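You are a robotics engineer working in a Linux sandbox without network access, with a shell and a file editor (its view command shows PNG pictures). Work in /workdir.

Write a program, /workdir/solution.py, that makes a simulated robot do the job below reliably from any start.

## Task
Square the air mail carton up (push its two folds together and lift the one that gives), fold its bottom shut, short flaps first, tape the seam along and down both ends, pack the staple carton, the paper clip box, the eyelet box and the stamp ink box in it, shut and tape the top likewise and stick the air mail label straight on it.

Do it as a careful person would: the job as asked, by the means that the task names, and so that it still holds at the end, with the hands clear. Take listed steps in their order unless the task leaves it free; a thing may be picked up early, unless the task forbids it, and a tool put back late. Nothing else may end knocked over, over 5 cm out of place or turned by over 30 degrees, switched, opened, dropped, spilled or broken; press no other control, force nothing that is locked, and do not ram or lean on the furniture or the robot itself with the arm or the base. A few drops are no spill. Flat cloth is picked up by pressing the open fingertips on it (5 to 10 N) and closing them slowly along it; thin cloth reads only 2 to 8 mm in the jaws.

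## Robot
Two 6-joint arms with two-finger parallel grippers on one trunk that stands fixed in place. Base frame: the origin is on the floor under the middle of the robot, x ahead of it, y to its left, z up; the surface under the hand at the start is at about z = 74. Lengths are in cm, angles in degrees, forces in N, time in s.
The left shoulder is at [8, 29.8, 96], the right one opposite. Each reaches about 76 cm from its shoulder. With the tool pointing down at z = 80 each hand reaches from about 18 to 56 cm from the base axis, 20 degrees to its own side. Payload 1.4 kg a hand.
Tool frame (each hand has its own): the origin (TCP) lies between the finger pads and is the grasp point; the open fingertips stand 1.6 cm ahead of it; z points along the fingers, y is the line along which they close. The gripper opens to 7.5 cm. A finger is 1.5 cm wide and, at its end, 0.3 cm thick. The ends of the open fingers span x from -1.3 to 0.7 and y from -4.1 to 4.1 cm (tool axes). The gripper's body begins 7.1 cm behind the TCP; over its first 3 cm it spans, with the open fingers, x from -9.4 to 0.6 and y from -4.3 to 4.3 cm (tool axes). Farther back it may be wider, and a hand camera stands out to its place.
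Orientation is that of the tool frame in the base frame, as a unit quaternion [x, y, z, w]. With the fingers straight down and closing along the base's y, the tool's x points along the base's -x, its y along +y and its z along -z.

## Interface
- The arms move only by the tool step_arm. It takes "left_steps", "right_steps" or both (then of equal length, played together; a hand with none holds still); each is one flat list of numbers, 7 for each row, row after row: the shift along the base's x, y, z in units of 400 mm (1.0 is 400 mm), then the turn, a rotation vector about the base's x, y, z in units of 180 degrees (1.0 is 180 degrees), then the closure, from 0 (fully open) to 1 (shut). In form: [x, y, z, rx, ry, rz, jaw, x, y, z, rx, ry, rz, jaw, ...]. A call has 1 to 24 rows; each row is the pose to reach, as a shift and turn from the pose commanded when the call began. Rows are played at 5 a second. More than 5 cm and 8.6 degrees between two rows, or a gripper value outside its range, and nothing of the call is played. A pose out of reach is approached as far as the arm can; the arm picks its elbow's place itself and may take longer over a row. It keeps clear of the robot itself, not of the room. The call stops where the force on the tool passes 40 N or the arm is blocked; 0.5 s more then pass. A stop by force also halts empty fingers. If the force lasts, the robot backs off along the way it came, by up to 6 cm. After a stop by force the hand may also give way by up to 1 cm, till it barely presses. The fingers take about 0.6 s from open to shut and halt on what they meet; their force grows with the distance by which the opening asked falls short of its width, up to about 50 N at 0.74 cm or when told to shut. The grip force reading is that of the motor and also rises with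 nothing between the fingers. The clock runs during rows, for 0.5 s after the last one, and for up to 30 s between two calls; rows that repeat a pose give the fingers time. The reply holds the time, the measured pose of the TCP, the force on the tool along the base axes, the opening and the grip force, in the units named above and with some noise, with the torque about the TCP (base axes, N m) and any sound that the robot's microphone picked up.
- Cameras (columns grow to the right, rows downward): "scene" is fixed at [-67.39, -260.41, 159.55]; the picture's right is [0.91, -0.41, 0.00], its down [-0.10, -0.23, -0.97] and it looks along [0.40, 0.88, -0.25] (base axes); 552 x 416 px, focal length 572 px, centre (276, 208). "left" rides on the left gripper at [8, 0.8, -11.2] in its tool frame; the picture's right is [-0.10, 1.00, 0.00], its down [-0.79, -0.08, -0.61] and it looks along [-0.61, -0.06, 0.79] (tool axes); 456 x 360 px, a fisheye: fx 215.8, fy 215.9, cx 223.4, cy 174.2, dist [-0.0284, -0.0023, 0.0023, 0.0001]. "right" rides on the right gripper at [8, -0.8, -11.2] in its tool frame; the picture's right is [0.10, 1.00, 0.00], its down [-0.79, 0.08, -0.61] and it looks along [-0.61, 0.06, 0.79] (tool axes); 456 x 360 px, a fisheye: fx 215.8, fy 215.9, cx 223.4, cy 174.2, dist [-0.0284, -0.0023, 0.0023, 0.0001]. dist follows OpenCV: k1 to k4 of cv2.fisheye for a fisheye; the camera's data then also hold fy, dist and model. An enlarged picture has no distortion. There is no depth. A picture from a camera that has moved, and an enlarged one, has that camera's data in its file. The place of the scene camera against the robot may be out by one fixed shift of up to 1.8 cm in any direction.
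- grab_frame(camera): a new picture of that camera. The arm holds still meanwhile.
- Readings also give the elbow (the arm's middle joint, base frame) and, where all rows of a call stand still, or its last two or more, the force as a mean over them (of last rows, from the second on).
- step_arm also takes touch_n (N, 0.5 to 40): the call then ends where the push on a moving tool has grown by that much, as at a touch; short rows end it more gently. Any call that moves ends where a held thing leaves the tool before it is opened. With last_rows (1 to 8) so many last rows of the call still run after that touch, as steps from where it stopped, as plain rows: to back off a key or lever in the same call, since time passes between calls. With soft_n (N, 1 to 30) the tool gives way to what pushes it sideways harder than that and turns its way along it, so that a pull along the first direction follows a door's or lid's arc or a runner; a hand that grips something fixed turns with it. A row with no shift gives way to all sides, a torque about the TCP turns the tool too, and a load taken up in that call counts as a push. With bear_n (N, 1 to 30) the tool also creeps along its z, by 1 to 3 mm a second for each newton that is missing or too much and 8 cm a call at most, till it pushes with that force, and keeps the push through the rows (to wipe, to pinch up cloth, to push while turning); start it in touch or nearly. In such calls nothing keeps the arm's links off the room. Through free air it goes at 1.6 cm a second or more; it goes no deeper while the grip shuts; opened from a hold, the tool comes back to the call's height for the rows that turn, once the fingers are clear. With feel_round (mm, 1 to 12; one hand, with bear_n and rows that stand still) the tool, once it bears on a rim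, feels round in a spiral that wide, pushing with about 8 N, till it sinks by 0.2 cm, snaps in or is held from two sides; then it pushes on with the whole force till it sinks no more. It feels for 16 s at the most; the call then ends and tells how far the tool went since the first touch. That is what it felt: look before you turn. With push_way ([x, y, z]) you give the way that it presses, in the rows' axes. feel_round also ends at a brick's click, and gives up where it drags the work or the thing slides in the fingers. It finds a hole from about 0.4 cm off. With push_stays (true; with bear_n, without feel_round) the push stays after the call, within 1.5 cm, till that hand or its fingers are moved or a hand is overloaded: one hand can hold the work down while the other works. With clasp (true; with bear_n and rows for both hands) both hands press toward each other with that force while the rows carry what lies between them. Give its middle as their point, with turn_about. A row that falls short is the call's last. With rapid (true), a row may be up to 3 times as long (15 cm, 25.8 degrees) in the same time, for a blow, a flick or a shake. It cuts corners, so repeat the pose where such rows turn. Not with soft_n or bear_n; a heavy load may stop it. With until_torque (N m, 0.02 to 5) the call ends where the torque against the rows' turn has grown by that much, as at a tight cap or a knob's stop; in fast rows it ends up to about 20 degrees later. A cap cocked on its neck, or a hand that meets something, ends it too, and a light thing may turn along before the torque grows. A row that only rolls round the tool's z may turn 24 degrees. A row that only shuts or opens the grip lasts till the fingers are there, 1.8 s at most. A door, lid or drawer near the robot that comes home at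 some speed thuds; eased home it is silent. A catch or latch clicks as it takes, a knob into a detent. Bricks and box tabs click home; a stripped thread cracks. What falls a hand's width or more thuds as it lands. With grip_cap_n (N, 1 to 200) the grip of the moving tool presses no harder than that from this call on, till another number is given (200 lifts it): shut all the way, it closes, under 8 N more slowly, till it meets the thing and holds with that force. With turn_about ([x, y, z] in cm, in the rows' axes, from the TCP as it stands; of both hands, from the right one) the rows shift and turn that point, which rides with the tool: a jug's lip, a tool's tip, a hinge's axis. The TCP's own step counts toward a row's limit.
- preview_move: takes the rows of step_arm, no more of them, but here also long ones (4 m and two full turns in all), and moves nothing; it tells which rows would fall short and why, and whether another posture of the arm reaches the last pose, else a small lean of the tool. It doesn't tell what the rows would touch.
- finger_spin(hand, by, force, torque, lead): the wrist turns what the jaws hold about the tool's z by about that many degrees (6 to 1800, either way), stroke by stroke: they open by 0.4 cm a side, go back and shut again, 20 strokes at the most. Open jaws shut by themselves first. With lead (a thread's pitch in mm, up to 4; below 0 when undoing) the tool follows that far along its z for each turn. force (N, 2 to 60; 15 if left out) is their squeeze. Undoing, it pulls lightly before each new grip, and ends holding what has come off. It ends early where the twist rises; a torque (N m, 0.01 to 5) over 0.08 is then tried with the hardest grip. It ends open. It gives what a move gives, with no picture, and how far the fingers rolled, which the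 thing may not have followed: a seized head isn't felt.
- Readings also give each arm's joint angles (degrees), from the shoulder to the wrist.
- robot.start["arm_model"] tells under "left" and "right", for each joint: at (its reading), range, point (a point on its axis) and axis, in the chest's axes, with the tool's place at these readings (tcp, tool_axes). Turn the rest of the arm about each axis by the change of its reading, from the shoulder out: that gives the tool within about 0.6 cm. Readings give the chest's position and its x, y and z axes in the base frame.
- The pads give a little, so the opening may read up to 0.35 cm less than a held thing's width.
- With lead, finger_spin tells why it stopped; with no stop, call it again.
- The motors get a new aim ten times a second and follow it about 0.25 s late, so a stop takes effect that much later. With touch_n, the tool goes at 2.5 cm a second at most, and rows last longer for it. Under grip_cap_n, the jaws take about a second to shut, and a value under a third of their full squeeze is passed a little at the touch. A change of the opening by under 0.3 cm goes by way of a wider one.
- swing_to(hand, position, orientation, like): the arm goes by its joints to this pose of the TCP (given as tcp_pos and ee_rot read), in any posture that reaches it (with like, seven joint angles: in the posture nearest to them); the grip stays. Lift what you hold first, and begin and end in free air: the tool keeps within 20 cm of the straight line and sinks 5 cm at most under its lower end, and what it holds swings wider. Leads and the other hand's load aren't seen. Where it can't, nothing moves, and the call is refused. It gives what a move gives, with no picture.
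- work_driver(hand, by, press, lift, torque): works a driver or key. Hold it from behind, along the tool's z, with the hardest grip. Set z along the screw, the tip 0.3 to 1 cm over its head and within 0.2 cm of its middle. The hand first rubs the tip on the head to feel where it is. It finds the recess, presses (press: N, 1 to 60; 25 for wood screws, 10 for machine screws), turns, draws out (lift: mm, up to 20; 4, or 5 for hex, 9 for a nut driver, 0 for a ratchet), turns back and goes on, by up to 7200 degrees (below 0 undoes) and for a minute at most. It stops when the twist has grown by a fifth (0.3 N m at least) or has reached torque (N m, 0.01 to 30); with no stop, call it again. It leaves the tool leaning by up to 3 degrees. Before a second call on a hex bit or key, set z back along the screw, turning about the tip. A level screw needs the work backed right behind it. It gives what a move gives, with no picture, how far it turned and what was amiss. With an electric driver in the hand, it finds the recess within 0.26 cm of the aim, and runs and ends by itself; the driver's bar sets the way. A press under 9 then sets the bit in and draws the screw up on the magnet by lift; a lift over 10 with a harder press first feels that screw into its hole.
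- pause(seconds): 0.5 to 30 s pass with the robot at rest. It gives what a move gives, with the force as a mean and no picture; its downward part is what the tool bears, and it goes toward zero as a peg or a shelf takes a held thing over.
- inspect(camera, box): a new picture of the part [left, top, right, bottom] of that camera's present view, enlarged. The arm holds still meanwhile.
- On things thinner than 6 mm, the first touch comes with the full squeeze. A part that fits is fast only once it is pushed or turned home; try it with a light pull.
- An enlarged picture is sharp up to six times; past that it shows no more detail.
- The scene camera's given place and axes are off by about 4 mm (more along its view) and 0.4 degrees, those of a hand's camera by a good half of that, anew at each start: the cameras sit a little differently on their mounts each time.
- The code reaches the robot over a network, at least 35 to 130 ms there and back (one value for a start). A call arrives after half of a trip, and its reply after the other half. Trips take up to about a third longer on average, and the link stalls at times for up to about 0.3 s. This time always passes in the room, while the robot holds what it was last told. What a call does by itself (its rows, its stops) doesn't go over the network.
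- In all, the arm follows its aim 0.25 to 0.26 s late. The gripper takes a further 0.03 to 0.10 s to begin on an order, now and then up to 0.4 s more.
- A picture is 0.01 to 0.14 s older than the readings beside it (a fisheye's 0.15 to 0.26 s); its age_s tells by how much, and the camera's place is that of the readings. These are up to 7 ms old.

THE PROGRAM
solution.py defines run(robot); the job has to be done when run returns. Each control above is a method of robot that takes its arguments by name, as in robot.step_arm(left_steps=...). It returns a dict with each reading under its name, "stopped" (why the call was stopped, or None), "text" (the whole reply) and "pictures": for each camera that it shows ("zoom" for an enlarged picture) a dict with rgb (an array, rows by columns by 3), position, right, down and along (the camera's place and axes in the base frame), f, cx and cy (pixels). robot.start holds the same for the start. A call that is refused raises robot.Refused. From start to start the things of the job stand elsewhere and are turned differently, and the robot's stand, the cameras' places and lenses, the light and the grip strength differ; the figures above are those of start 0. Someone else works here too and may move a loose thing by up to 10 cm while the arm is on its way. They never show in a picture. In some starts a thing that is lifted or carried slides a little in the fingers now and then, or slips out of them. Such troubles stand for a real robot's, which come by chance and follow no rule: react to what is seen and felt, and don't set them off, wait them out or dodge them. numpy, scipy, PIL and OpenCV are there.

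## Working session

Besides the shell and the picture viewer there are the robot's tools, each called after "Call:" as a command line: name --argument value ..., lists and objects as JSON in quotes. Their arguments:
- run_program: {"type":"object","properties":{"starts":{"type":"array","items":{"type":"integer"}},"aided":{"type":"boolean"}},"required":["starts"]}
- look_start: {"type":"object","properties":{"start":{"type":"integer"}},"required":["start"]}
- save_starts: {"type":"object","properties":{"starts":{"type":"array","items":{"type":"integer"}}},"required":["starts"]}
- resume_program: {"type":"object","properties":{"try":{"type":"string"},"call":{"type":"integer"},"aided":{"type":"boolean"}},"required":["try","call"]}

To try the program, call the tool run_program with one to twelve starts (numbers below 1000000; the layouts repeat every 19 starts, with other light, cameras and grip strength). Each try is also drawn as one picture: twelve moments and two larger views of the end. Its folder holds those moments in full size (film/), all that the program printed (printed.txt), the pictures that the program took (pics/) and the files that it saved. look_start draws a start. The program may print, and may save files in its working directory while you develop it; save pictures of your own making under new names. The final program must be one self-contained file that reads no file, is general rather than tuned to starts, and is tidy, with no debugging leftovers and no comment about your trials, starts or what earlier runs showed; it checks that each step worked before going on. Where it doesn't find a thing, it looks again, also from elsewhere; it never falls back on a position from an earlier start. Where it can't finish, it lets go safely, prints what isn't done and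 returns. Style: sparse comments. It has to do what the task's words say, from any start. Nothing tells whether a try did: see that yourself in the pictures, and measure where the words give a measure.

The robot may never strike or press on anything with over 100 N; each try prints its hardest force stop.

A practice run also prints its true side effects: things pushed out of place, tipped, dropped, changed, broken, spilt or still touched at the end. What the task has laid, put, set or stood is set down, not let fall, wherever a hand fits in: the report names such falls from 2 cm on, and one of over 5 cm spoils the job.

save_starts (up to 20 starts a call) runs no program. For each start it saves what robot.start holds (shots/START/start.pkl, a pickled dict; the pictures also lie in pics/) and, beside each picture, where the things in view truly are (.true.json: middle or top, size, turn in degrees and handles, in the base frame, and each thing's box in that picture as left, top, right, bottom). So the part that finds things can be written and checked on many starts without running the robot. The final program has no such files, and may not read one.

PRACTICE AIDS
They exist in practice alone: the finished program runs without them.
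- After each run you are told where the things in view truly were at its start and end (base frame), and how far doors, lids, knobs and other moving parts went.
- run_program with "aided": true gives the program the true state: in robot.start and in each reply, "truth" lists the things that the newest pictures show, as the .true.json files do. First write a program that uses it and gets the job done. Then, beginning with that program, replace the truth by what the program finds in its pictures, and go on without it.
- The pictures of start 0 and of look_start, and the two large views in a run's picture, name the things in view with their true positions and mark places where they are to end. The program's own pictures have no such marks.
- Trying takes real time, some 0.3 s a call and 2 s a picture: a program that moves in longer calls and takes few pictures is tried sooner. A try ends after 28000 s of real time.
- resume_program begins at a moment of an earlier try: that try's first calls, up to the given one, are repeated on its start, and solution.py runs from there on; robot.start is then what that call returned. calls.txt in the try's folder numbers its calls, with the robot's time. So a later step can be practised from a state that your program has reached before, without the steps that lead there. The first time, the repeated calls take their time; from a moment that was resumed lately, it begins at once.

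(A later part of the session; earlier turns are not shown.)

```bash
cd /workdir; cat src/d_eyes.py src/e_bench.py
```

```text
# ---------------------------------------------------------------- fitting things to pictures

EDGES = np.array([np.roll((0, a, b), k) for k in range(3) for a in (-1, 1) for b in (-1, 1)], float)
EDGE_WAYS = np.repeat(np.eye(3), 4, axis=0)
VIEW_DOUBT = vec(0.15, 0.15, 0.15, 0.25, 0.25, 0.25)


def shades(rgb):
    """Warmth, greenness and lightness of each pixel, as logarithms."""
    r, g, b = np.moveaxis(np.log(cv2.GaussianBlur(rgb.astype(np.float32), (0, 0), 0.8) + 6), 2, 0)
    return r - b, g - (r + b) / 2, (r + g + b) / 3


def colour_cast(rgb):
    warm, green, light = shades(rgb)
    cast = (-0.06, 0.02)
    for _ in range(3):
        grey = (np.abs(warm - cast[0]) < 0.17) & (np.abs(green - cast[1]) < 0.08) & (light > 3.3)
        weight = np.exp(light[grey]) ** 2
        cast = [np.average(shade[grey], weights=weight) for shade in (warm, green)]
    return cast


def entry(boxes, eye, rays):
    """How far along each ray each box begins; infinite where it is missed."""
    inverse = np.linalg.inv(boxes[:, :, :3])
    start = np.einsum("bij,bj->bi", inverse, eye - boxes[:, :, 3])
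    way = np.einsum("bij,nj->nbi", inverse, rays) + 1e-12
    near, far = (-np.sign(way) - start) / way, (np.sign(way) - start) / way
    near, far = near.max(axis=2), far.min(axis=2)
    return np.where((near < far) & (far > 0), near, np.inf)


class View:
    """A picture, its colour classes, its camera, and the balls that may hide things from it."""

    def __init__(self, picture, cast, balls=NOTHING):
        self.lens, self.balls = picture, balls
        self.pose = Pose(picture["position"], np.column_stack([picture[k] for k in ("right", "down", "along")]))
        self.rgb = picture["rgb"]
        warm, green, light = shades(picture["rgb"])
        warm, green = warm - cast[0], green - cast[1]
        table = (warm < -0.18) & (warm > -0.6) & (np.abs(green) < 0.1) & (light > 3.3)
        level = np.median(light[table]) if table.sum() > 300 else 4.4
        lit, plain = light > 2.9, np.abs(green) < 0.12
        self.masks = {"table": table & (light > level - 0.6),
                      "card": lit & (warm > 0.2) & (green < 0.06 + 0.2 * warm),
                      "orange": lit & (warm > 0.8) & (green > -0.08) & (green < 0.22 * warm),
                      "yellow": (warm > 0.55) & (green > 0.25 * warm) & (light > level - 0.7),
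                      "green": lit & (green > 0.16) & (warm < 0.15), "purple": lit & (green < -0.16) & (warm < 0.05),
                      "red": lit & (green < -0.16) & (warm > 0.35), "blue": lit & (warm < -0.62),
                      "white": (light > level + 0.2) & (np.abs(warm) < 0.35),
                      "dark": light < level + 0.2, "black": plain & (light < level - 0.45) & (np.abs(warm) < 0.16) | ~lit}
        self.masks = {name: mask * np.uint8(255) for name, mask in self.masks.items()}

    def pixels(self, points):
        x, y, z = np.moveaxis((points - self.pose.p) @ self.pose.R, -1, 0)
        lens = self.lens
        if lens.get("model") == "fisheye":
            r = np.hypot(x, y) + 1e-9
            angle = np.minimum(np.arctan2(r, z), 1.5)
            scale = angle * np.polyval([*lens["dist"][::-1], 1], angle ** 2) / r
        else:
            scale = 1 / np.maximum(z, 1e-3)
        return np.stack([lens["cx"] + lens["f"] * x * scale, lens["cy"] + lens["f"] * y * scale], -1)

    def rays(self, pixels):
        lens = self.lens
        xy = (np.array(pixels, float) - (lens["cx"], lens["cy"])) / lens["f"]
        r = np.linalg.norm(xy, axis=-1, keepdims=True) + 1e-9
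        angle = np.arctan(r)
        if lens.get("model") == "fisheye":
            for _ in range(4):
                angle = r / np.polyval([*lens["dist"][::-1], 1], angle ** 2)
        return np.concatenate([xy / r * np.sin(angle), np.cos(angle)], -1) @ self.pose.R.T

    def read(self, image, pixels):
        pixels = pixels.astype(np.float32)
        values = cv2.remap(image, pixels[..., 0], pixels[..., 1], cv2.INTER_LINEAR, borderMode=cv2.BORDER_REPLICATE)
        return values / 255

    def shows(self, points):
        """Which points lie in the picture with no part of the robot before them."""
        pixels, rays = self.pixels(points), points - self.pose.p
        depth = np.linalg.norm(rays, axis=1)
        inside = np.all((pixels > 2) & (pixels < np.array(self.rgb.shape[1::-1]) - 3), axis=1)
        if self.lens.get("model") == "fisheye":
            inside &= np.linalg.norm(pixels - (self.lens["cx"], self.lens["cy"]), axis=1) < 218
        offsets = self.balls[:, :3] - self.pose.p
        along = (rays / depth[:, None]) @ offsets.T
        hit = ((offsets ** 2).sum(axis=1) - along ** 2 < self.balls[:, 3] ** 2) & (along > 0) & (along < depth[:, None] + 1)
        return inside & ~hit.any(axis=1)

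    def outline(self, colours, boxes, spacing=5):
        """Points on the thing's visible outline: box number, place in that box, point, and one pixel outward."""
        eye = self.pose.p
        seen_from = np.einsum("bij,bj->bi", np.linalg.inv(boxes[:, :, :3]), eye - boxes[:, :, 3])
        which, edge = np.nonzero((seen_from[:, None] * EDGES > 1).sum(axis=2) == 1)
        ways = np.einsum("nij,nj->ni", boxes[which, :, :3], EDGE_WAYS[edge])
        rays = np.einsum("nij,nj->ni", boxes[which, :, :3], EDGES[edge]) + boxes[which, :, 3] - eye
        span = 2 * self.lens["f"] * np.linalg.norm(np.cross(ways, rays), axis=1) / (rays ** 2).sum(axis=1)
        count = np.minimum(np.round(span / spacing + 0.1), 40).astype(int)
        t = np.concatenate([(2 * np.arange(n) + 1) / max(n, 1) - 1 for n in count] + [[]])
        which, edge, ways = (np.repeat(a, count, axis=0) for a in (which, edge, ways))
        local = EDGES[edge] + t[:, None] * EDGE_WAYS[edge]
        arms = np.einsum("nij,nj->ni", boxes[which, :, :3], local)
        points = arms + boxes[which, :, 3]
        out = np.cross(ways, points - eye)
        out *= (np.sign((out * arms).sum(axis=1)) * np.linalg.norm(points - eye, axis=1)
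                / self.lens["f"] / np.linalg.norm(out, axis=1))[:, None]
        hits = entry(boxes, eye, points + 0.7 * out - eye)
        alike = colours[which][:, None] == colours
        keep = ~(np.isfinite(hits) & (alike | (hits < 0.985))).any(axis=1) & self.shows(points)
        return which[keep], local[keep], points[keep], out[keep]

    def edges(self, colours, points, out, reach):
        """How many pixels outward each point's colour ends: very many if nowhere, not a number if it is hidden."""
        steps = np.arange(-reach - 4, reach + 5)
        pixels = self.pixels(points[:, None] + steps[:, None] * out[:, None])
        inside = np.zeros(pixels.shape[:2])
        for colour in set(colours):
            inside[colours == colour] = self.read(self.masks[colour], pixels[colours == colour])
        sums = np.cumsum(inside, axis=1)
        drop = (2 * sums[:, 3:-5] - sums[:, :-8] - sums[:, 6:-2]) / 3
        best = np.argmax(drop * (1 - 0.35 * np.abs(steps[4:-4]) / reach), axis=1)
        rows = np.arange(len(points))
        rgb = self.read(self.rgb, pixels)[rows[:, None], best[:, None] + np.arange(8)]
        near, far = rgb[:, :2].mean(axis=1), rgb[:, 6:].mean(axis=1)
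        share = np.einsum("nki,ni->nk", rgb[:, 1:7] - far[:, None], near - far) / (((near - far) ** 2).sum(axis=1)[:, None] + 1e-5)
        found = steps[4:-4][best] - 3.5 + np.clip(share, -0.2, 1.2).sum(axis=1)
        dark = self.read(self.masks["black"], pixels)[rows[:, None], best[:, None] + np.arange(5, 8)].mean(axis=1)
        hidden = (dark > 0.5) & (colours != "white") | ~self.shows(points + (found + 2)[:, None] * out)
        return np.where(drop[rows, best] < 0.55, 1e3, np.where(hidden, np.nan, found))

    def moved(self, by):
        view = copy.copy(self)
        view.pose = Pose(self.pose.p + by[:3], turn(by[3:]) @ self.pose.R)
        return view


class Fit:
    """Moves things, each within its spreads, and cameras, within their doubt, till outlines and pictures agree."""

    def __init__(self, things, spreads, views, reaches=(20, 14, 9, 6, 4, 3), doubt=None, twists=0):
        doubt = np.diag(np.tile(VIEW_DOUBT, len(views)) ** 2) if doubt is None else doubt
        spreads = [np.pad(np.array(s, float), (0, 6 + len(t.shape) - len(s))) for s, t in zip(spreads, things)]
        starts = np.cumsum([0] + [len(s) for s in spreads] + [6] * len(views))
        parts = [slice(a, b) for a, b in zip(starts, starts[1:])]
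        prior = block_diag(np.diag(np.maximum(np.concatenate(spreads), 1e-4) ** -2), np.linalg.inv(doubt))
        x = np.zeros(starts[-1])
        x[starts[len(things)]:] = twists
        for reach in reaches:
            rows, misses, owners = [np.zeros((0, len(x)))], [[]], [[]]
            for i, first in enumerate(things):
                thing = first.stepped(x[parts[i]])
                boxes = thing.boxes()
                bends = {k: thing.stepped(np.eye(len(spreads[i]))[k]).boxes() - boxes
                         for k in np.flatnonzero(spreads[i]) if k > 5}
                for part, view in zip(parts[len(things):], views):
                    view = view.moved(x[part])
                    which, local, points, out = view.outline(thing.colours, boxes)
                    if len(which) < 4:
                        continue
                    miss = view.edges(thing.colours[which], points, out, reach)
                    normal, row = out / (out ** 2).sum(axis=1)[:, None], np.zeros((len(which), len(x)))
                    row[:, part] = -np.hstack([normal, np.radians(np.cross(points - view.pose.p, normal))])
                    row[:, starts[i]:starts[i] + 6] = np.hstack([normal, np.radians(np.cross(points - thing.pose.p, normal))])
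                    for k, bend in bends.items():
                        row[:, starts[i] + k] = np.einsum("ni,nij,nj->n", normal, bend[which], np.c_[local, np.ones(len(local))])
                    seen = np.isfinite(miss)
                    rows.append(row[seen])
                    misses.append(miss[seen])
                    owners.append(np.full(seen.sum(), i))
            rows, misses, owners = np.vstack(rows), np.concatenate(misses), np.concatenate(owners)
            step = np.zeros(len(x))
            for slack in (1.2, 0.6, 0.35, 0.25):
                weights = 0.5 / (1 + ((misses - rows @ step) / max(slack * reach, 1.0)) ** 2) ** 2
                information = rows.T @ (rows * weights[:, None]) + prior
                step = np.linalg.solve(information, rows.T @ (weights * misses) - prior @ x)
            x = x + step
        close = np.abs(misses - rows @ step) < 1.5
        self.things = [thing.stepped(x[part]) for thing, part in zip(things, parts)]
        self.twists = x[starts[len(things)]:]
        self.errors = [np.sqrt(np.diag(np.linalg.inv(information)))[part] for part in parts[:len(things)]]
        self.counts = [close[owners == i].sum() for i in range(len(things))]
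        self.shares = [count / ((owners == i).sum() + 2) for i, count in enumerate(self.counts)]
        self.thing, self.error, self.count, self.share = self.things[0], self.errors[0], self.counts[0], self.shares[0]
        self.sure = all(n >= 14 and share >= t.sure for t, n, share in zip(things, self.counts, self.shares))


def probed(views, spots, R, probes):
    """For each spot, how well all probes (points, colours) of a thing that stands there meet their colours."""
    score = np.zeros(len(spots))
    for view in views:
        shares = []
        for points, colours in probes:
            pixels = view.pixels(spots[:, None] + np.array(points, float) @ R.T)
            inside = np.all((pixels > 0) & (pixels < np.array(view.rgb.shape[1::-1]) - 1), axis=2)
            shares.append(np.mean(inside * np.max([view.read(view.masks[c], pixels) for c in colours], axis=0), axis=1))
        score += np.prod(shares, axis=0)
    return score


def find(thing, spread, views, radius, yaws, step=1.5, tries=3, doubt=None):
    """The best fit of the thing within the radius of its pose, turned by one of the yaws."""
    marks = np.arange(-(radius // step), radius // step + 1) * step
    spots = thing.pose.p + [(x, y, 0) for x in marks for y in marks if np.hypot(x, y) <= radius]
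    spots = spots[(spots[:, 0] > 10) & (spots[:, 0] < 95)]
    turns = [rot(Z, yaw) @ thing.pose.R for yaw in yaws]
    probes = thing.probes or [(np.concatenate([b[:, 3] + 0.7 * EDGES[::3] @ b[:, :3].T for b in thing.build(thing.shape)]),
                               thing.colours[:1])]
    if len(spots) > 400:
        spots = spots[np.argsort(-np.max([probed(views, spots, R, probes) for R in turns[::3]], axis=0))[:200]]
    scores = np.array([probed(views, spots, R, probes) for R in turns])
    fits = []
    for _ in range(tries):
        k, i = np.unravel_index(np.argmax(scores), scores.shape)
        fits.append(Fit([thing.at(Pose(spots[i], turns[k]))], [spread], views, doubt=doubt))
        scores[np.ix_(np.abs(wrap(np.array(yaws) - yaws[k])) < 25, np.linalg.norm(spots - spots[i], axis=1) < 4)] = -1e9
        if fits[-1].share > 0.85:
            break
    return max(fits, key=lambda fit: fit.count * fit.share)


class Eyes:
    """Takes pictures and sets their cameras where they truly are."""

    def __init__(self, arms):
        self.arms, pictures = arms, arms.robot.start["pictures"]
        self.casts = {camera: colour_cast(picture["rgb"]) for camera, picture in pictures.items()}
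        self.mounts = {h: arms.read(h).inv() @ View(pictures[h], self.casts[h]).pose for h in HANDS}

    def view(self, hand):
        picture = self.arms.robot.grab_frame(camera=hand)["pictures"][hand]
        view = View(picture, self.casts[hand])
        view.hand, view.tool = hand, view.pose @ self.mounts[hand].inv()
        view.others = arm_balls(OTHER[hand], self.arms.pose(OTHER[hand]), self.arms.width(OTHER[hand])) + (0, 0, 0, 1)
        view.fingers = hand_balls(hand, round(self.arms.width(hand), 1))[5:] + (0, 0, 0, 0.6)
        return self.righted(view)

    def righted(self, view):
        flaws, view = self.arms.flaws[view.hand], copy.copy(view)
        tool = flaws.true(view.tool)
        view.pose = tool @ self.mounts[view.hand] @ flaws.seat
        view.balls = np.vstack([placed(tool, view.fingers), view.others])
        return view

    def calibrate(self, things, spreads, views, reaches):
        """Fits the things together with both arms' flaws."""
        arms = self.arms
        known = np.concatenate([arms.flaws[h].values for h in HANDS])
        arms.flaws = {h: Flaws(h) for h in HANDS}
        views = [self.righted(view) for view in views]
        levers = np.vstack([np.kron([view.hand == h for h in HANDS], arms.flaws[view.hand].levers(view.tool, view.pose))
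                            for view in views])
        variances = np.tile(Flaws.SPREAD, 2) ** 2
        doubt = levers * variances @ levers.T + 0.4 * np.diag(np.tile(VIEW_DOUBT, len(views)) ** 2)
        fit = Fit(things, spreads, views, reaches, doubt, levers @ known)
        values = variances * (levers.T @ np.linalg.solve(doubt, fit.twists))
        arms.flaws = {h: Flaws(h, part) for h, part in zip(HANDS, np.split(values, 2))}
        arms.want = {h: arms.pose(h) for h in HANDS}
        return fit


# ---------------------------------------------------------------- keeping track of the things

SURVEY = ((28, 36, 102, 0, 80), (38, 34, 107, 0, 60), (31, 20, 104, -52, 68), (37, 33, 90, -1, 50, 48, 12),
          (41, 16, 89, -3, 86, -7, 105), (40, 14, 90, 16, 35, 12, 81), (36, 18, 87, -23, 101, 19, -103),
          (34, 15, 98, -5, 26, 41, -96))
LOOKOUTS = ((29, 32, 101, -27, 72), (28, 36, 102, 0, 80), (38, 34, 107, 0, 60), (27, 22, 105, -45, 62))
LYING = np.column_stack([Y, Z, X])
ON_TABLE = (3, 3, 0, 0, 0, 10)
GUN_HEIGHT, LABEL_HEIGHT = TABLE + 2.9, TABLE + 7.5


def mottle(views, points):
    """How much the colour changes along a row of points."""
    total = 0.0
    for view in views:
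        red, _, blue = view.read(view.rgb, view.pixels(points)[None])[0].T
        total += np.abs(np.diff((red - blue)[view.shows(points)])).sum()
    return total


class Bench:
    """The arms, the eyes and what is known of the table."""

    def __init__(self, robot):
        self.arms = Arms(robot)
        self.room, self.eyes = Room(self.arms), Eyes(self.arms)
        self.things, self.carried = self.room.things, {}
        self.near = self.left_end = self.right_end = self.spot = self.flat_spot = self.gun_home = self.gun_park = None

    def look_from(self, place, hands=HANDS):
        self.room.travel(**{h: stance(h, *place) for h in hands}, opening=0, hold=1)
        return [self.eyes.view(h) for h in hands]

    def survey(self):
        """Finds the things and, from how they look out of many postures, the arms' flaws."""
        wanted = {"gun": (GUN.at(Pose((50, -20, GUN_HEIGHT))), range(-180, 180, 12)),
                  "label": (LABEL.at(Pose((55, -25, LABEL_HEIGHT))), range(-80, 81, 10)),
                  "poster": (POSTER.at(Pose((60, 0, TABLE))), range(-30, 31, 10)),
                  **{name: (small_box(name).at(Pose((45, 20, TABLE))), range(0, 180, 20)) for name in BOXES}}
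        for places in (SURVEY, LOOKOUTS[::-1] + SURVEY[3:], SURVEY):
            views = [view for place in places for view in self.look_from(place)]
            carton = find(FLAT_CARTON.at(Pose((42, 14, TABLE + 7.38), LYING)), ON_TABLE, views[:6], 40, range(-90, 90, 10),
                          step=2.5, doubt=np.diag(np.tile((0.6, 0.6, 0.6, 2, 2, 2), 6) ** 2)).thing
            carton = self.eyes.calibrate([carton], [ON_TABLE], views, (40, 30, 20, 14, 9, 6)).thing
            views = [self.eyes.righted(view) for view in views]
            bottom, top = (mottle(views, carton.pose @ lattice(np.linspace(-23, 9, 80), (-6.2,), (z,))) for z in (-4.3, 4.3))
            if top > bottom:
                carton = carton.at(carton.pose.turned(Z, 180, carton.pose @ (-7, 0, 0)))
            found = {"carton": carton}
            for name, (thing, yaws) in wanted.items():
                found[name] = find(thing, ON_TABLE, views[:8], 55, yaws).thing
            fit = self.eyes.calibrate(list(found.values()), [ON_TABLE] * len(found), views, (12, 9, 6, 4, 3))
            if fit.sure:
                self.things.update(zip(found, fit.things))
                return self.map_table([self.eyes.righted(view) for view in views[:8]])
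        raise Failed("not all things were found")

    def map_table(self, views):
        xs, ys = np.arange(8.0, 50), np.arange(-85.0, 86)
        rows = [lattice((x,), ys, (TABLE,)) for x in xs]
        seen = np.array([np.max([v.shows(row) * v.read(v.masks["table"], v.pixels(row)[None])[0] for v in views], axis=0)
                         for row in rows])
        first = np.argmax(seen[:, np.abs(ys) < 55].mean(axis=1) > 0.45)
        ends = ys[seen[first + 3:first + 15].mean(axis=0) > 0.5]
        self.near, self.right_end, self.left_end = xs[first], ends[0], ends[-1]
        self.room.fixed = {"table": [box((self.near + 37, 0, TABLE - 2), (76, 180, 4))],
                           "walls": [box((self.near + 76, 0, 100), (2, 180, 80)), box((50, self.left_end + 1, 100), (120, 2, 80))],
                           "feeder": FEEDER.at(self.things["label"].pose).boxes(),
                           "stand": POSTER_STAND.at(self.things["poster"].pose).boxes()}
        foot = self.things["poster"].pose @ lattice((0,), np.linspace(-21, 21, 43), (0,))
        far = foot[np.abs(foot[:, 1]) < 13, 0].min(initial=99)
        self.spot = vec(min(max(42, self.near + 13), far - 14.5), 2, TABLE)
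        self.gun_home = self.things["gun"].pose

    def see(self, name, views, spread=ON_TABLE, radius=13, yaws=range(-45, 46, 15)):
        """Whether the views show the thing where it should be or round about; notes its place."""
        fit = Fit([self.things[name]], [spread], views)
        if not fit.sure and radius:
            fit = find(self.things[name], spread, views, radius, yaws)
        if fit.sure:
            self.things[name] = fit.thing
        return fit.sure

    def seek(self, name, spread=ON_TABLE, hands=HANDS):
        """Looks for the thing from one lookout after the other."""
        views = []
        for place in LOOKOUTS:
            views += self.look_from(place, hands)
            if self.see(name, views, spread) or len(views) > 2 and self.see(name, views, spread, 40, range(-180, 180, 15)):
                return views
        raise Failed(f"the {name} is not to be seen")

    def hover(self, name, plan, opening, spread=ON_TABLE):
        """Takes the hands to the poses that plan() gives for the thing, and after it if it has been moved meanwhile."""
        for _ in range(4):
            before, goals = self.things[name].pose, plan()
            self.room.travel(**goals, opening=opening, hold=1)
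            if not self.see(name, [self.eyes.view(h) for h in goals], spread):
                self.seek(name, spread)
            elif max(np.divide(before.gap(self.things[name].pose), (2, 8))) < 1:
                return
        raise Failed(f"the {name} does not stay where it is seen")

    def both(self, path, **options):
        return self.arms.move(**{h: path(h) for h in HANDS}, **options)
```

```bash
cd /workdir; cat src/f_carry.py src/g_carton.py src/y_run.py
```

```text
# ---------------------------------------------------------------- carrying the tape gun and the boxes

GUN_BALLS = np.vstack([beads((-28, 3.15, 0), (-17, 3.15, 0), 1.5, 5), beads((-4, 2, 0), (-0.5, 0.3, 0), 2.4, 2),
                       [(*(ROLL + 3.1 * flat(a)), 2.6) for a in range(0, 360, 45)]])
GUN_MIDDLE, GUN_WEIGHT = vec(-12, 4.5, 0), 4.5
FORWARD = [Pose((-22.6, 3.15, -0.7), down(0, lean)) for lean in (0, -8, -16, 10)]
BACKWARD = Pose((-19.4, 3.15, -0.7), down(180))


def take_up(bench, hand, name, grip, balls, weight, rise, least, **squeeze):
    """Grips the thing under the hand and lifts it; says whether it has come along."""
    arms, thing = bench.arms, bench.things[name]
    wide = arms.opening[hand]
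    if not arms.go(hand, thing.pose @ grip, speed=10, hold=1) and arms.grip(hand, 0, **squeeze) > least:
        bench.room.held[hand] = placed(grip.inv(), balls)
        arms.load[hand] = (weight[0] * Z, grip.inv() @ weight[1])
        arms.wait(0.5)
        arms.shift(hand, rise * Z, speed=9)
        if arms.width(hand) > least:
            bench.carried[name] = bench.things.pop(name)
            return True
    let_go(bench, hand, wide)
    arms.go(hand, (thing.pose @ grip).shifted(rise * Z))
    return False


def let_go(bench, hand, opening):
    arms = bench.arms
    bench.room.held[hand], arms.load[hand], arms.point[hand] = NOTHING, (np.zeros(3), TIP), TIP
    arms.go(hand, arms.want[hand])
    arms.grip(hand, opening, grip_cap_n=200)


def set_down(bench, hand, name, pose, grip, rise, least, opening):
    """Carries the held thing to the pose and leaves it there; says whether it stayed in the hand so long."""
    arms, end = bench.arms, pose @ grip
    bench.room.travel(**{hand: end.shifted(rise * Z)}, speed=15, spin=30)
    kept = arms.width(hand) > least
    if kept:
        arms.go(hand, end, speed=8, hold=1)
    last = arms.pose(hand) @ grip.inv()
    let_go(bench, hand, opening)
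    if kept:
        arms.shift(hand, rise * Z)
    bench.things[name] = bench.carried.pop(name).at(pose if kept else Pose((*last.p[:2], pose.p[2]), pose.R))
    return kept


def gun_grip(bench, grips, poses):
    """The easiest of the grips for the gun at all these poses."""
    return bench.room.easiest("right", grips, lambda grip: [(pose @ grip).shifted(z * Z) for pose in poses for z in (0, 10)],
                              but=("gun", "carton", "table"), opening=5.5, enough=2.2)


def take_gun(bench, grips, goals=()):
    for _ in range(3):
        def grip():
            return gun_grip(bench, grips, [bench.things["gun"].pose, *goals])[0]

        bench.hover("gun", lambda: {"right": (bench.things["gun"].pose @ grip()).shifted(10 * Z)}, 5.5)
        chosen = grip()
        if take_up(bench, "right", "gun", chosen, GUN_BALLS, (GUN_WEIGHT, GUN_MIDDLE), 11, 1.2):
            return chosen
    raise Failed("the tape gun could not be picked up")


def move_gun(bench, goal):
    for _ in range(3):
        grip = take_gun(bench, FORWARD, [goal])
        set_down(bench, "right", "gun", goal, grip, 11, 1.2, 5.5)
        if not bench.see("gun", [bench.eyes.view("right")]):
            bench.seek("gun")
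        if max(np.divide(goal.gap(bench.things["gun"].pose), (2.5, 10))) < 1:
            return
    raise Failed("the tape gun could not be moved")


def park_gun(bench):
    """Lays the gun aside, turned so far that it can be gripped from either end."""
    best, lane = (None, -np.inf), work_room(bench, "right")
    obstacles = bench.room.obstacles(("gun", "table"))
    places = lattice(np.arange(bench.near + 6, 50, 2), np.arange(-30, bench.right_end + 8, -2), range(25, 75, 6))
    costs = 0.02 * np.linalg.norm(places[:, :2] - (36, -38), axis=1)
    for (x, y, yaw), cost in zip(places[np.argsort(costs)], np.sort(costs)):
        pose = Pose((x, y, GUN_HEIGHT), rot(Z, yaw)) @ Pose(-ROLL)
        balls = placed(pose, GUN_BALLS)
        score = min(clear_of(balls, obstacles), apart(balls, lane) + 0.5, margin("right", pose @ BACKWARD) / 8, 2.5)
        if score - cost > best[1]:
            score = min(score, gun_grip(bench, [BACKWARD], [pose])[1], gun_grip(bench, FORWARD[:1], [pose])[1])
            best = max(best, (pose, score - cost), key=lambda pair: pair[1])
    bench.gun_park = best[0]
    move_gun(bench, bench.gun_park)


def box_opening(thing):
    return min(OPEN, thing.shape[1] + 2.8)


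def box_grip(bench, name, thing, height, leans=(0,), skews=(0,), tilts=(0,)):
    """The most upright grip across the box that has room, and that room."""
    options = sorted(itertools.product((0, 180), skews, leans, tilts), key=lambda o: np.abs(o) @ (0, 1.5, 1, 4))
    grips = [tip(height * Z, down(end + skew, lean) @ rot(X, tilt)) for end, skew, lean, tilt in options]
    return box_ease(bench, name, thing, grips)


def box_ease(bench, name, thing, grips):
    return bench.room.easiest("left", grips, lambda grip: [(thing.pose @ grip).shifted(z * Z) for z in (0.3, 7)],
                              but=(name, "table", "carton"), opening=box_opening(thing), enough=1.8)


def take_box(bench, name, choose):
    """Picks the box up with the grip that choose() gives; returns that grip, or None if the box has not come along."""
    wide = box_opening(bench.things[name])
    bench.hover(name, lambda: {"left": (bench.things[name].pose @ choose()).shifted(7 * Z)}, wide)
    grip, (length, width, height) = choose(), bench.things[name].shape
    balls = beads((-length / 3, 0, height / 2), (length / 3, 0, height / 2), width / 2, 3)
    return grip if take_up(bench, "left", name, grip, balls, (1.0, height / 2 * Z), 7, width - 1.2, grip_cap_n=20) else None


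def draw_near(bench, name):
    """Presses on the nearer end of a box that is too far off to be gripped, and pulls."""
    arms, shoulder = bench.arms, vec(6, 30, TABLE)

    def stroke():
        thing = bench.things[name]
        pull = unit(shoulder + 30 * X - thing.pose.p)
        along, across = (axis * np.sign(axis @ pull) for axis in thing.pose.R.T[:2])
        top = thing.pose.p + thing.shape[2] * Z + 0.22 * thing.shape[0] * along - 0.4 * across
        points = [top + 6 * Z, top, top + 9 * pull]
        leans = [facing("left", heading(top - shoulder), pitch, 0, roll) for pitch in (55, 45, 36) for roll in (0, 70, -70)]
        R = bench.room.easiest("left", leans, lambda R: [tip(p, R) for p in points], but=(name,), opening=0, enough=2)[0]
        return [tip(p, R) for p in points], pull

    bench.hover(name, lambda: {"left": stroke()[0][0]}, 0)
    (_, top, end), pull = stroke()
    arms.go("left", [top, (top, -4 * Z)], speed=6, hold=1) or arms.go("left", (end, 2 * pull - 4 * Z), speed=6)
    arms.go("left", [arms.want["left"], arms.want["left"].shifted(7 * Z)])
    bench.things[name] = bench.things[name].at(bench.things[name].pose.shifted(8 * pull))
    bench.seek(name, hands=["left"])


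def readiness(bench, name, thing):
    """Over 1 where the box is out of the carton's way and can be gripped from straight above."""
    return min(thing.pose.p[1] - 27, clear_of(work_room(bench, "left"), thing.boxes()), box_grip(bench, name, thing, 0.9)[1])


def free_spot(bench, name, grip):
    thing, best = bench.carried[name], (None, -np.inf)
    others = [bench.things[other].pose.p for other in BOXES if other in bench.things]
    spots = lattice(np.arange(max(bench.near + 5, 27), 50, 2), np.arange(31, bench.left_end - 6, 2), (TABLE,))
    costs = 0.3 * np.maximum(11 - cdist(spots, others).min(axis=1), 0) + 0.01 * np.linalg.norm(spots - (46, 34, TABLE), axis=1)
    for spot, cost in zip(spots[np.argsort(costs)], np.sort(costs)):
        if 1.8 - cost > best[1]:
            there = thing.at(Pose(spot, rot(Z, heading(spot - (6, 30, 0)) - heading(grip.R[:, 1]) + 90)))
            score = min(readiness(bench, name, there), box_ease(bench, name, there, [grip])[1], 1.8)
            best = max(best, (there.pose, score - cost), key=lambda pair: pair[1])
    return best[0]


def stage_box(bench, name):
    def slanted():
        return box_grip(bench, name, bench.things[name], 0.9, (0, 15, -15, 30), (0, 15, -15), (0, 8, -8))

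    for _ in range(6):
        thing = bench.things[name]
        if readiness(bench, name, thing) > 1:
            return
        if slanted()[1] < 1:
            draw_near(bench, name)
            continue
        grip = take_box(bench, name, lambda: slanted()[0])
        if (grip is None
                or not set_down(bench, "left", name, free_spot(bench, name, grip), grip, 7, thing.shape[1] - 1.2, box_opening(thing))
                or not bench.see(name, [bench.eyes.view("left")])):
            seek_box(bench, name)
    raise Failed(f"the {name} could not be brought within reach")


def seek_box(bench, name):
    """Looks for a box that may have fallen on any of its sides."""
    thing, views = bench.things[name], []
    length, width, height = BOXES[name][1]
    for place in LOOKOUTS:
        views += bench.look_from(place, ["left"])
        fits = [find(thing.at(shape=shape), ON_TABLE, views, 45, range(0, 180, 20))
                for shape in ((length, width, height), (length, height, width), (width, height, length))]
        fit = max(fits, key=lambda fit: fit.count * fit.share)
        if fit.sure:
            bench.things[name] = fit.thing
            return
    raise Failed(f"the {name} is not to be seen")


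def make_room(bench):
    feeder = np.concatenate([bench.room.fixed["feeder"], bench.things["label"].boxes()])
    for y in np.arange(-2, 4.1, 0.5):
        bench.flat_spot = vec(bench.spot[0], y, TABLE)
        if clear_of(arm_balls("right", beside_fold("right", Pose(bench.flat_spot), FOLD_GAP, 0)), feeder) > 1:
            break
    park_gun(bench)
    bench.room.travel(right=HOME["right"])
    for name in sorted(BOXES, key=lambda name: bench.things[name].pose.p[0]):
        stage_box(bench, name)


# ---------------------------------------------------------------- squaring and turning the carton

LOOSE = (3, 3, 0, 0, 0, 10, 15, *[5] * 8)
FLAT_RIM = np.vstack([beads((x, -17.8, 0.5), (x, 17.8, 0.5), 0.1, 9) for x in (-12.2, 12.2)])
FOLD_GAP = 19.8
TILTED = {h: rot(X, -40 * SIDE[h]) @ down() for h in HANDS}


def beside_fold(hand, middle, y, z):
    return middle @ tip(vec(0, SIDE[hand] * y, z), TILTED[hand])


def clasping(hand, middle, yaw, pitch, out=0.0):
    """The open fingertips on the carton's end wall."""
    return Pose(middle + SIDE[hand] * (10.9 + out) * flat(yaw + 90), facing(hand, yaw, pitch, 52, -90)) @ Pose((-0.7, 0, -1.6))


def work_room(bench, hand):
    """The hand, as balls, wherever it goes low and far out while it opens and turns the carton."""
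    return np.vstack([arm_balls(hand, pose, opening)[14:] for pose, opening in (
        (beside_fold(hand, Pose(bench.flat_spot), FOLD_GAP, 0), 0), (clasping(hand, bench.flat_spot + (0, 6, 9.9), 0, 26, 1.5), OPEN),
        (clasping(hand, bench.spot + 9.9 * Z, 0, 26, 1.5), OPEN), (clasping(hand, bench.spot + (2.5, 0, 8.8), 0, 116, 1.5), OPEN))])


def flat_middle(bench):
    """The middle of the flat carton on the table, with x toward its top flaps."""
    pose = bench.things["carton"].pose
    return Pose((*(pose @ (-7, -7, 0))[:2], TABLE), rot(Z, heading(pose.R[:, 2])))


def slide_flat(bench, goal):
    """One stroke with two fingertips on the flat carton, toward the goal and square to the robot."""
    def plan():
        start = flat_middle(bench)
        angle = np.clip(-heading(start.R[:, 0]), -42, 42)
        way = [Pose(start.p + min(2 * t, 1) * (goal - start.p), rot(Z, angle * t) @ start.R) for t in np.linspace(0, 1, 7)]
        for k in range(1, 7):
            while clear_of(placed(way[k], FLAT_RIM), bench.things["poster"].boxes()) < min(k / 3, 1.2):
                way[k] = way[k].shifted(-0.5 * X)
        paths = {}
        for h in HANDS:
            points = [pose @ (start.R.T @ flat(90 - angle / 2) * 10.5 * SIDE[h] + 0.7 * Z) for pose in way]
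            points = [points[0] + 6 * Z] + points
            leans = [facing(h, 0, pitch, 15, roll) for pitch, roll in ((75, 0), (62, 0), (88, 0), (100, 0), (90, 60))]
            R = bench.room.easiest(h, leans, lambda R: [tip(p, R) for p in points], but=("carton", "table"), opening=0)[0]
            paths[h] = [tip(p, R) for p in points]
        return paths, way[-1] @ start.inv()

    def dragging(path):
        return [(b, 2.5 * (b.p - a.p) / max(a.gap(b)[0], 0.15) - 4.5 * Z) for a, b in zip(path[1:], path[2:])]

    bench.hover("carton", lambda: {h: path[0] for h, path in plan()[0].items()}, 0)
    paths, change = plan()
    if not bench.both(lambda h: [paths[h][1], (paths[h][1], -4.5 * Z)], speed=7, hold=1):
        bench.both(lambda h: dragging(paths[h]), speed=7, hold=1)
        bench.things["carton"] = bench.things["carton"].at(change @ bench.things["carton"].pose)
    bench.both(lambda h: [bench.arms.want[h], bench.arms.want[h].shifted(7 * Z)], speed=12)
    if not bench.see("carton", [bench.eyes.view(h) for h in HANDS]):
        bench.seek("carton")


def open_flat(bench):
    """Pushes the two folds together and lifts the right one up and over, far enough for the creases to give."""
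    arms = bench.arms
    bench.hover("carton", lambda: {h: beside_fold(h, flat_middle(bench), FOLD_GAP, 8) for h in HANDS}, {"left": 0, "right": 0.5})
    middle = flat_middle(bench)

    def beside(h, y, z):
        return beside_fold(h, middle, y, z)

    def way(*force):
        return middle.R @ vec(0, *force)

    def here(h):
        return middle @ Pose((middle.inv() @ arms.pose(h).p) * (0, 1, 1) - 0.2 * X, TILTED[h])

    bench.both(lambda h: (beside(h, FOLD_GAP, 0.1), -4 * Z), speed=7, hold=1)
    low = {h: arms.tip(h)[2] - TABLE for h in HANDS}
    bench.both(lambda h: (beside(h, 16.3, low[h]), way(-1.5 * SIDE[h], -3.5)), speed=4, hold=1)
    bench.both(lambda h: (here(h), way(-7 * SIDE[h], -4)), speed=4, hold=1)
    arms.move(left=(here("left"), way(-9, -7)), right=(here("right"), way(10, -1)), speed=4, hold=1)
    left, right = here("left"), here("right")
    fold = vec(*(left @ TIP)[:2], TABLE + 0.4)
    span = np.linalg.norm(arms.tip("left") - arms.tip("right"))

    def corner(angle):
        return fold + way(-LENGTH - 14.2 * np.cos(np.radians(angle)), 14.2 * np.sin(np.radians(angle)))

    def push(angle, force, off, toward=None):
        return Pose(corner(angle) + off, right.R), force * unit(fold - corner(angle) if toward is None else toward)

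    def given():
        return span - np.linalg.norm(arms.tip("left") - arms.tip("right")) > 1.3

    off = right.p - corner(2)
    arms.move(left=(left, way(-10, -7)), right=[push(a, f, off) for a, f in ((8, 13), (16, 15), (26, 15), (36, 14))],
              speed=4, hold=1)
    for force in (19, 23, 27):
        if not given():
            arms.move(left=(left, way(-0.7 * force, -9)), right=push(36, force, off), speed=4, hold=2)
    if not given() or arms.tip("right")[2] < TABLE + 3:
        bench.both(lambda h: [here(h), beside(h, FOLD_GAP, 2), beside(h, FOLD_GAP, 9)], speed=8)
        return
    off = -1.2 * right.R[:, 2]
    arms.move(left=(left, way(-6, -6)), right=push(45, 10, off), speed=4, opening={"right": 2.0}, hold=1)
    arms.move(left=(left, way(-5, -5)), right=[push(a, 7, off) for a in (55, 65, 75, 85)] + [push(90, 11, off, way(0.45, -1))],
              speed=7)
    arms.go("left", [left.shifted(way(4, 1.5)), tip(fold + way(13, 10), rot(X, -25) @ down(0, 15))])
    arms.go("right", [push(a, 10, off, way(0.35, -1)) for a in np.linspace(95, 135, 6)], speed=6, hold=1)
    arms.wait(4)
    arms.go("right", [push(a, 0, off) for a in np.linspace(130, 75, 6)], speed=8)
    arms.shift("right", -4 * right.R[:, 2])
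    bench.things["carton"] = CARTON.at(Pose(fold + way(-10.9, 7), middle.R @ LYING), [70] + [0] * 8)


def square_up(bench):
    for _ in range(4):
        for _ in range(7):
            middle = flat_middle(bench)
            if np.linalg.norm(middle.p - bench.flat_spot) < 1.3 and abs(heading(middle.R[:, 0])) < 4:
                break
            slide_flat(bench, bench.flat_spot)
        open_flat(bench)
        bench.seek("carton", LOOSE)
        if bench.things["carton"].shape[0] > 45:
            return
    raise Failed("the carton did not open")


def middle_of(carton):
    return carton.pose @ (WIDTH / 2 * (flat(180 - carton.shape[0]) - Y))


def turn_over(bench, grasp, lift, height):
    """Clasps the carton by its ends, this far from its middle, and tips it a quarter turn away from the robot."""
    arms, carton = bench.arms, bench.things["carton"]
    start, yaw, goal = middle_of(carton), heading(carton.pose.R[:, 0]) - 90, vec(*bench.spot[:2], height)

    def clasp(h, t, out=0.0, up=0.0, force=0.0):
        z = np.interp(t, (0, 0.12, 0.35, 0.7, 0.9, 1), (start[2], start[2] + 2.5, lift, lift, min(lift, height + 5), height))
        done = np.interp(t, (0.05, 0.6), (0, 1))
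        left_over = yaw * (1 - done)
        point = vec(*(start + done * (goal - start))[:2], z + up) + rot(Z, left_over) @ rot(Y, 90 * t) @ grasp
        return clasping(h, point, left_over, 26 + 90 * t, out), -force * SIDE[h] * flat(left_over + 90)

    bench.room.travel(**{h: clasp(h, 0, 3.5 + 0.12 * abs(90 - carton.shape[0]), 3)[0] for h in HANDS}, opening=OPEN)
    if not bench.both(lambda h: [clasp(h, 0, 1.5), clasp(h, 0, force=6)], speed=4, hold=1):
        bench.both(lambda h: [clasp(h, t, up=0.6 * t, force=6) for t in np.linspace(0.1, 1, 10)], speed=8, spin=25, hold=1)
        bench.both(lambda h: clasp(h, 1, up=-0.6, force=6), speed=3, hold=1)
        bench.things["carton"] = carton.at(Pose(goal, rot(Y, 90) @ rot(Z, -yaw) @ carton.pose.R), [90, *carton.shape[1:]])

    def off(h):
        pose = arms.want[h]
        return [pose, pose.shifted((0, 1.5 * SIDE[h], 0.6)), pose.shifted((0, 3.5 * SIDE[h], 4)).turned(Y, -0.25 * joints(h, pose)[0][3])]

    bench.both(off, speed=6)
    bench.seek("carton", LOOSE)


def stand_on_top(bench):
    turn_over(bench, vec(0, 0, 2.5), TABLE + 15.5, TABLE + 12.15)


# ---------------------------------------------------------------- the job

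STEPS = (("find the things", Bench.survey), ("make room", make_room), ("square the carton up", square_up),
         ("turn its bottom up", stand_on_top))
```

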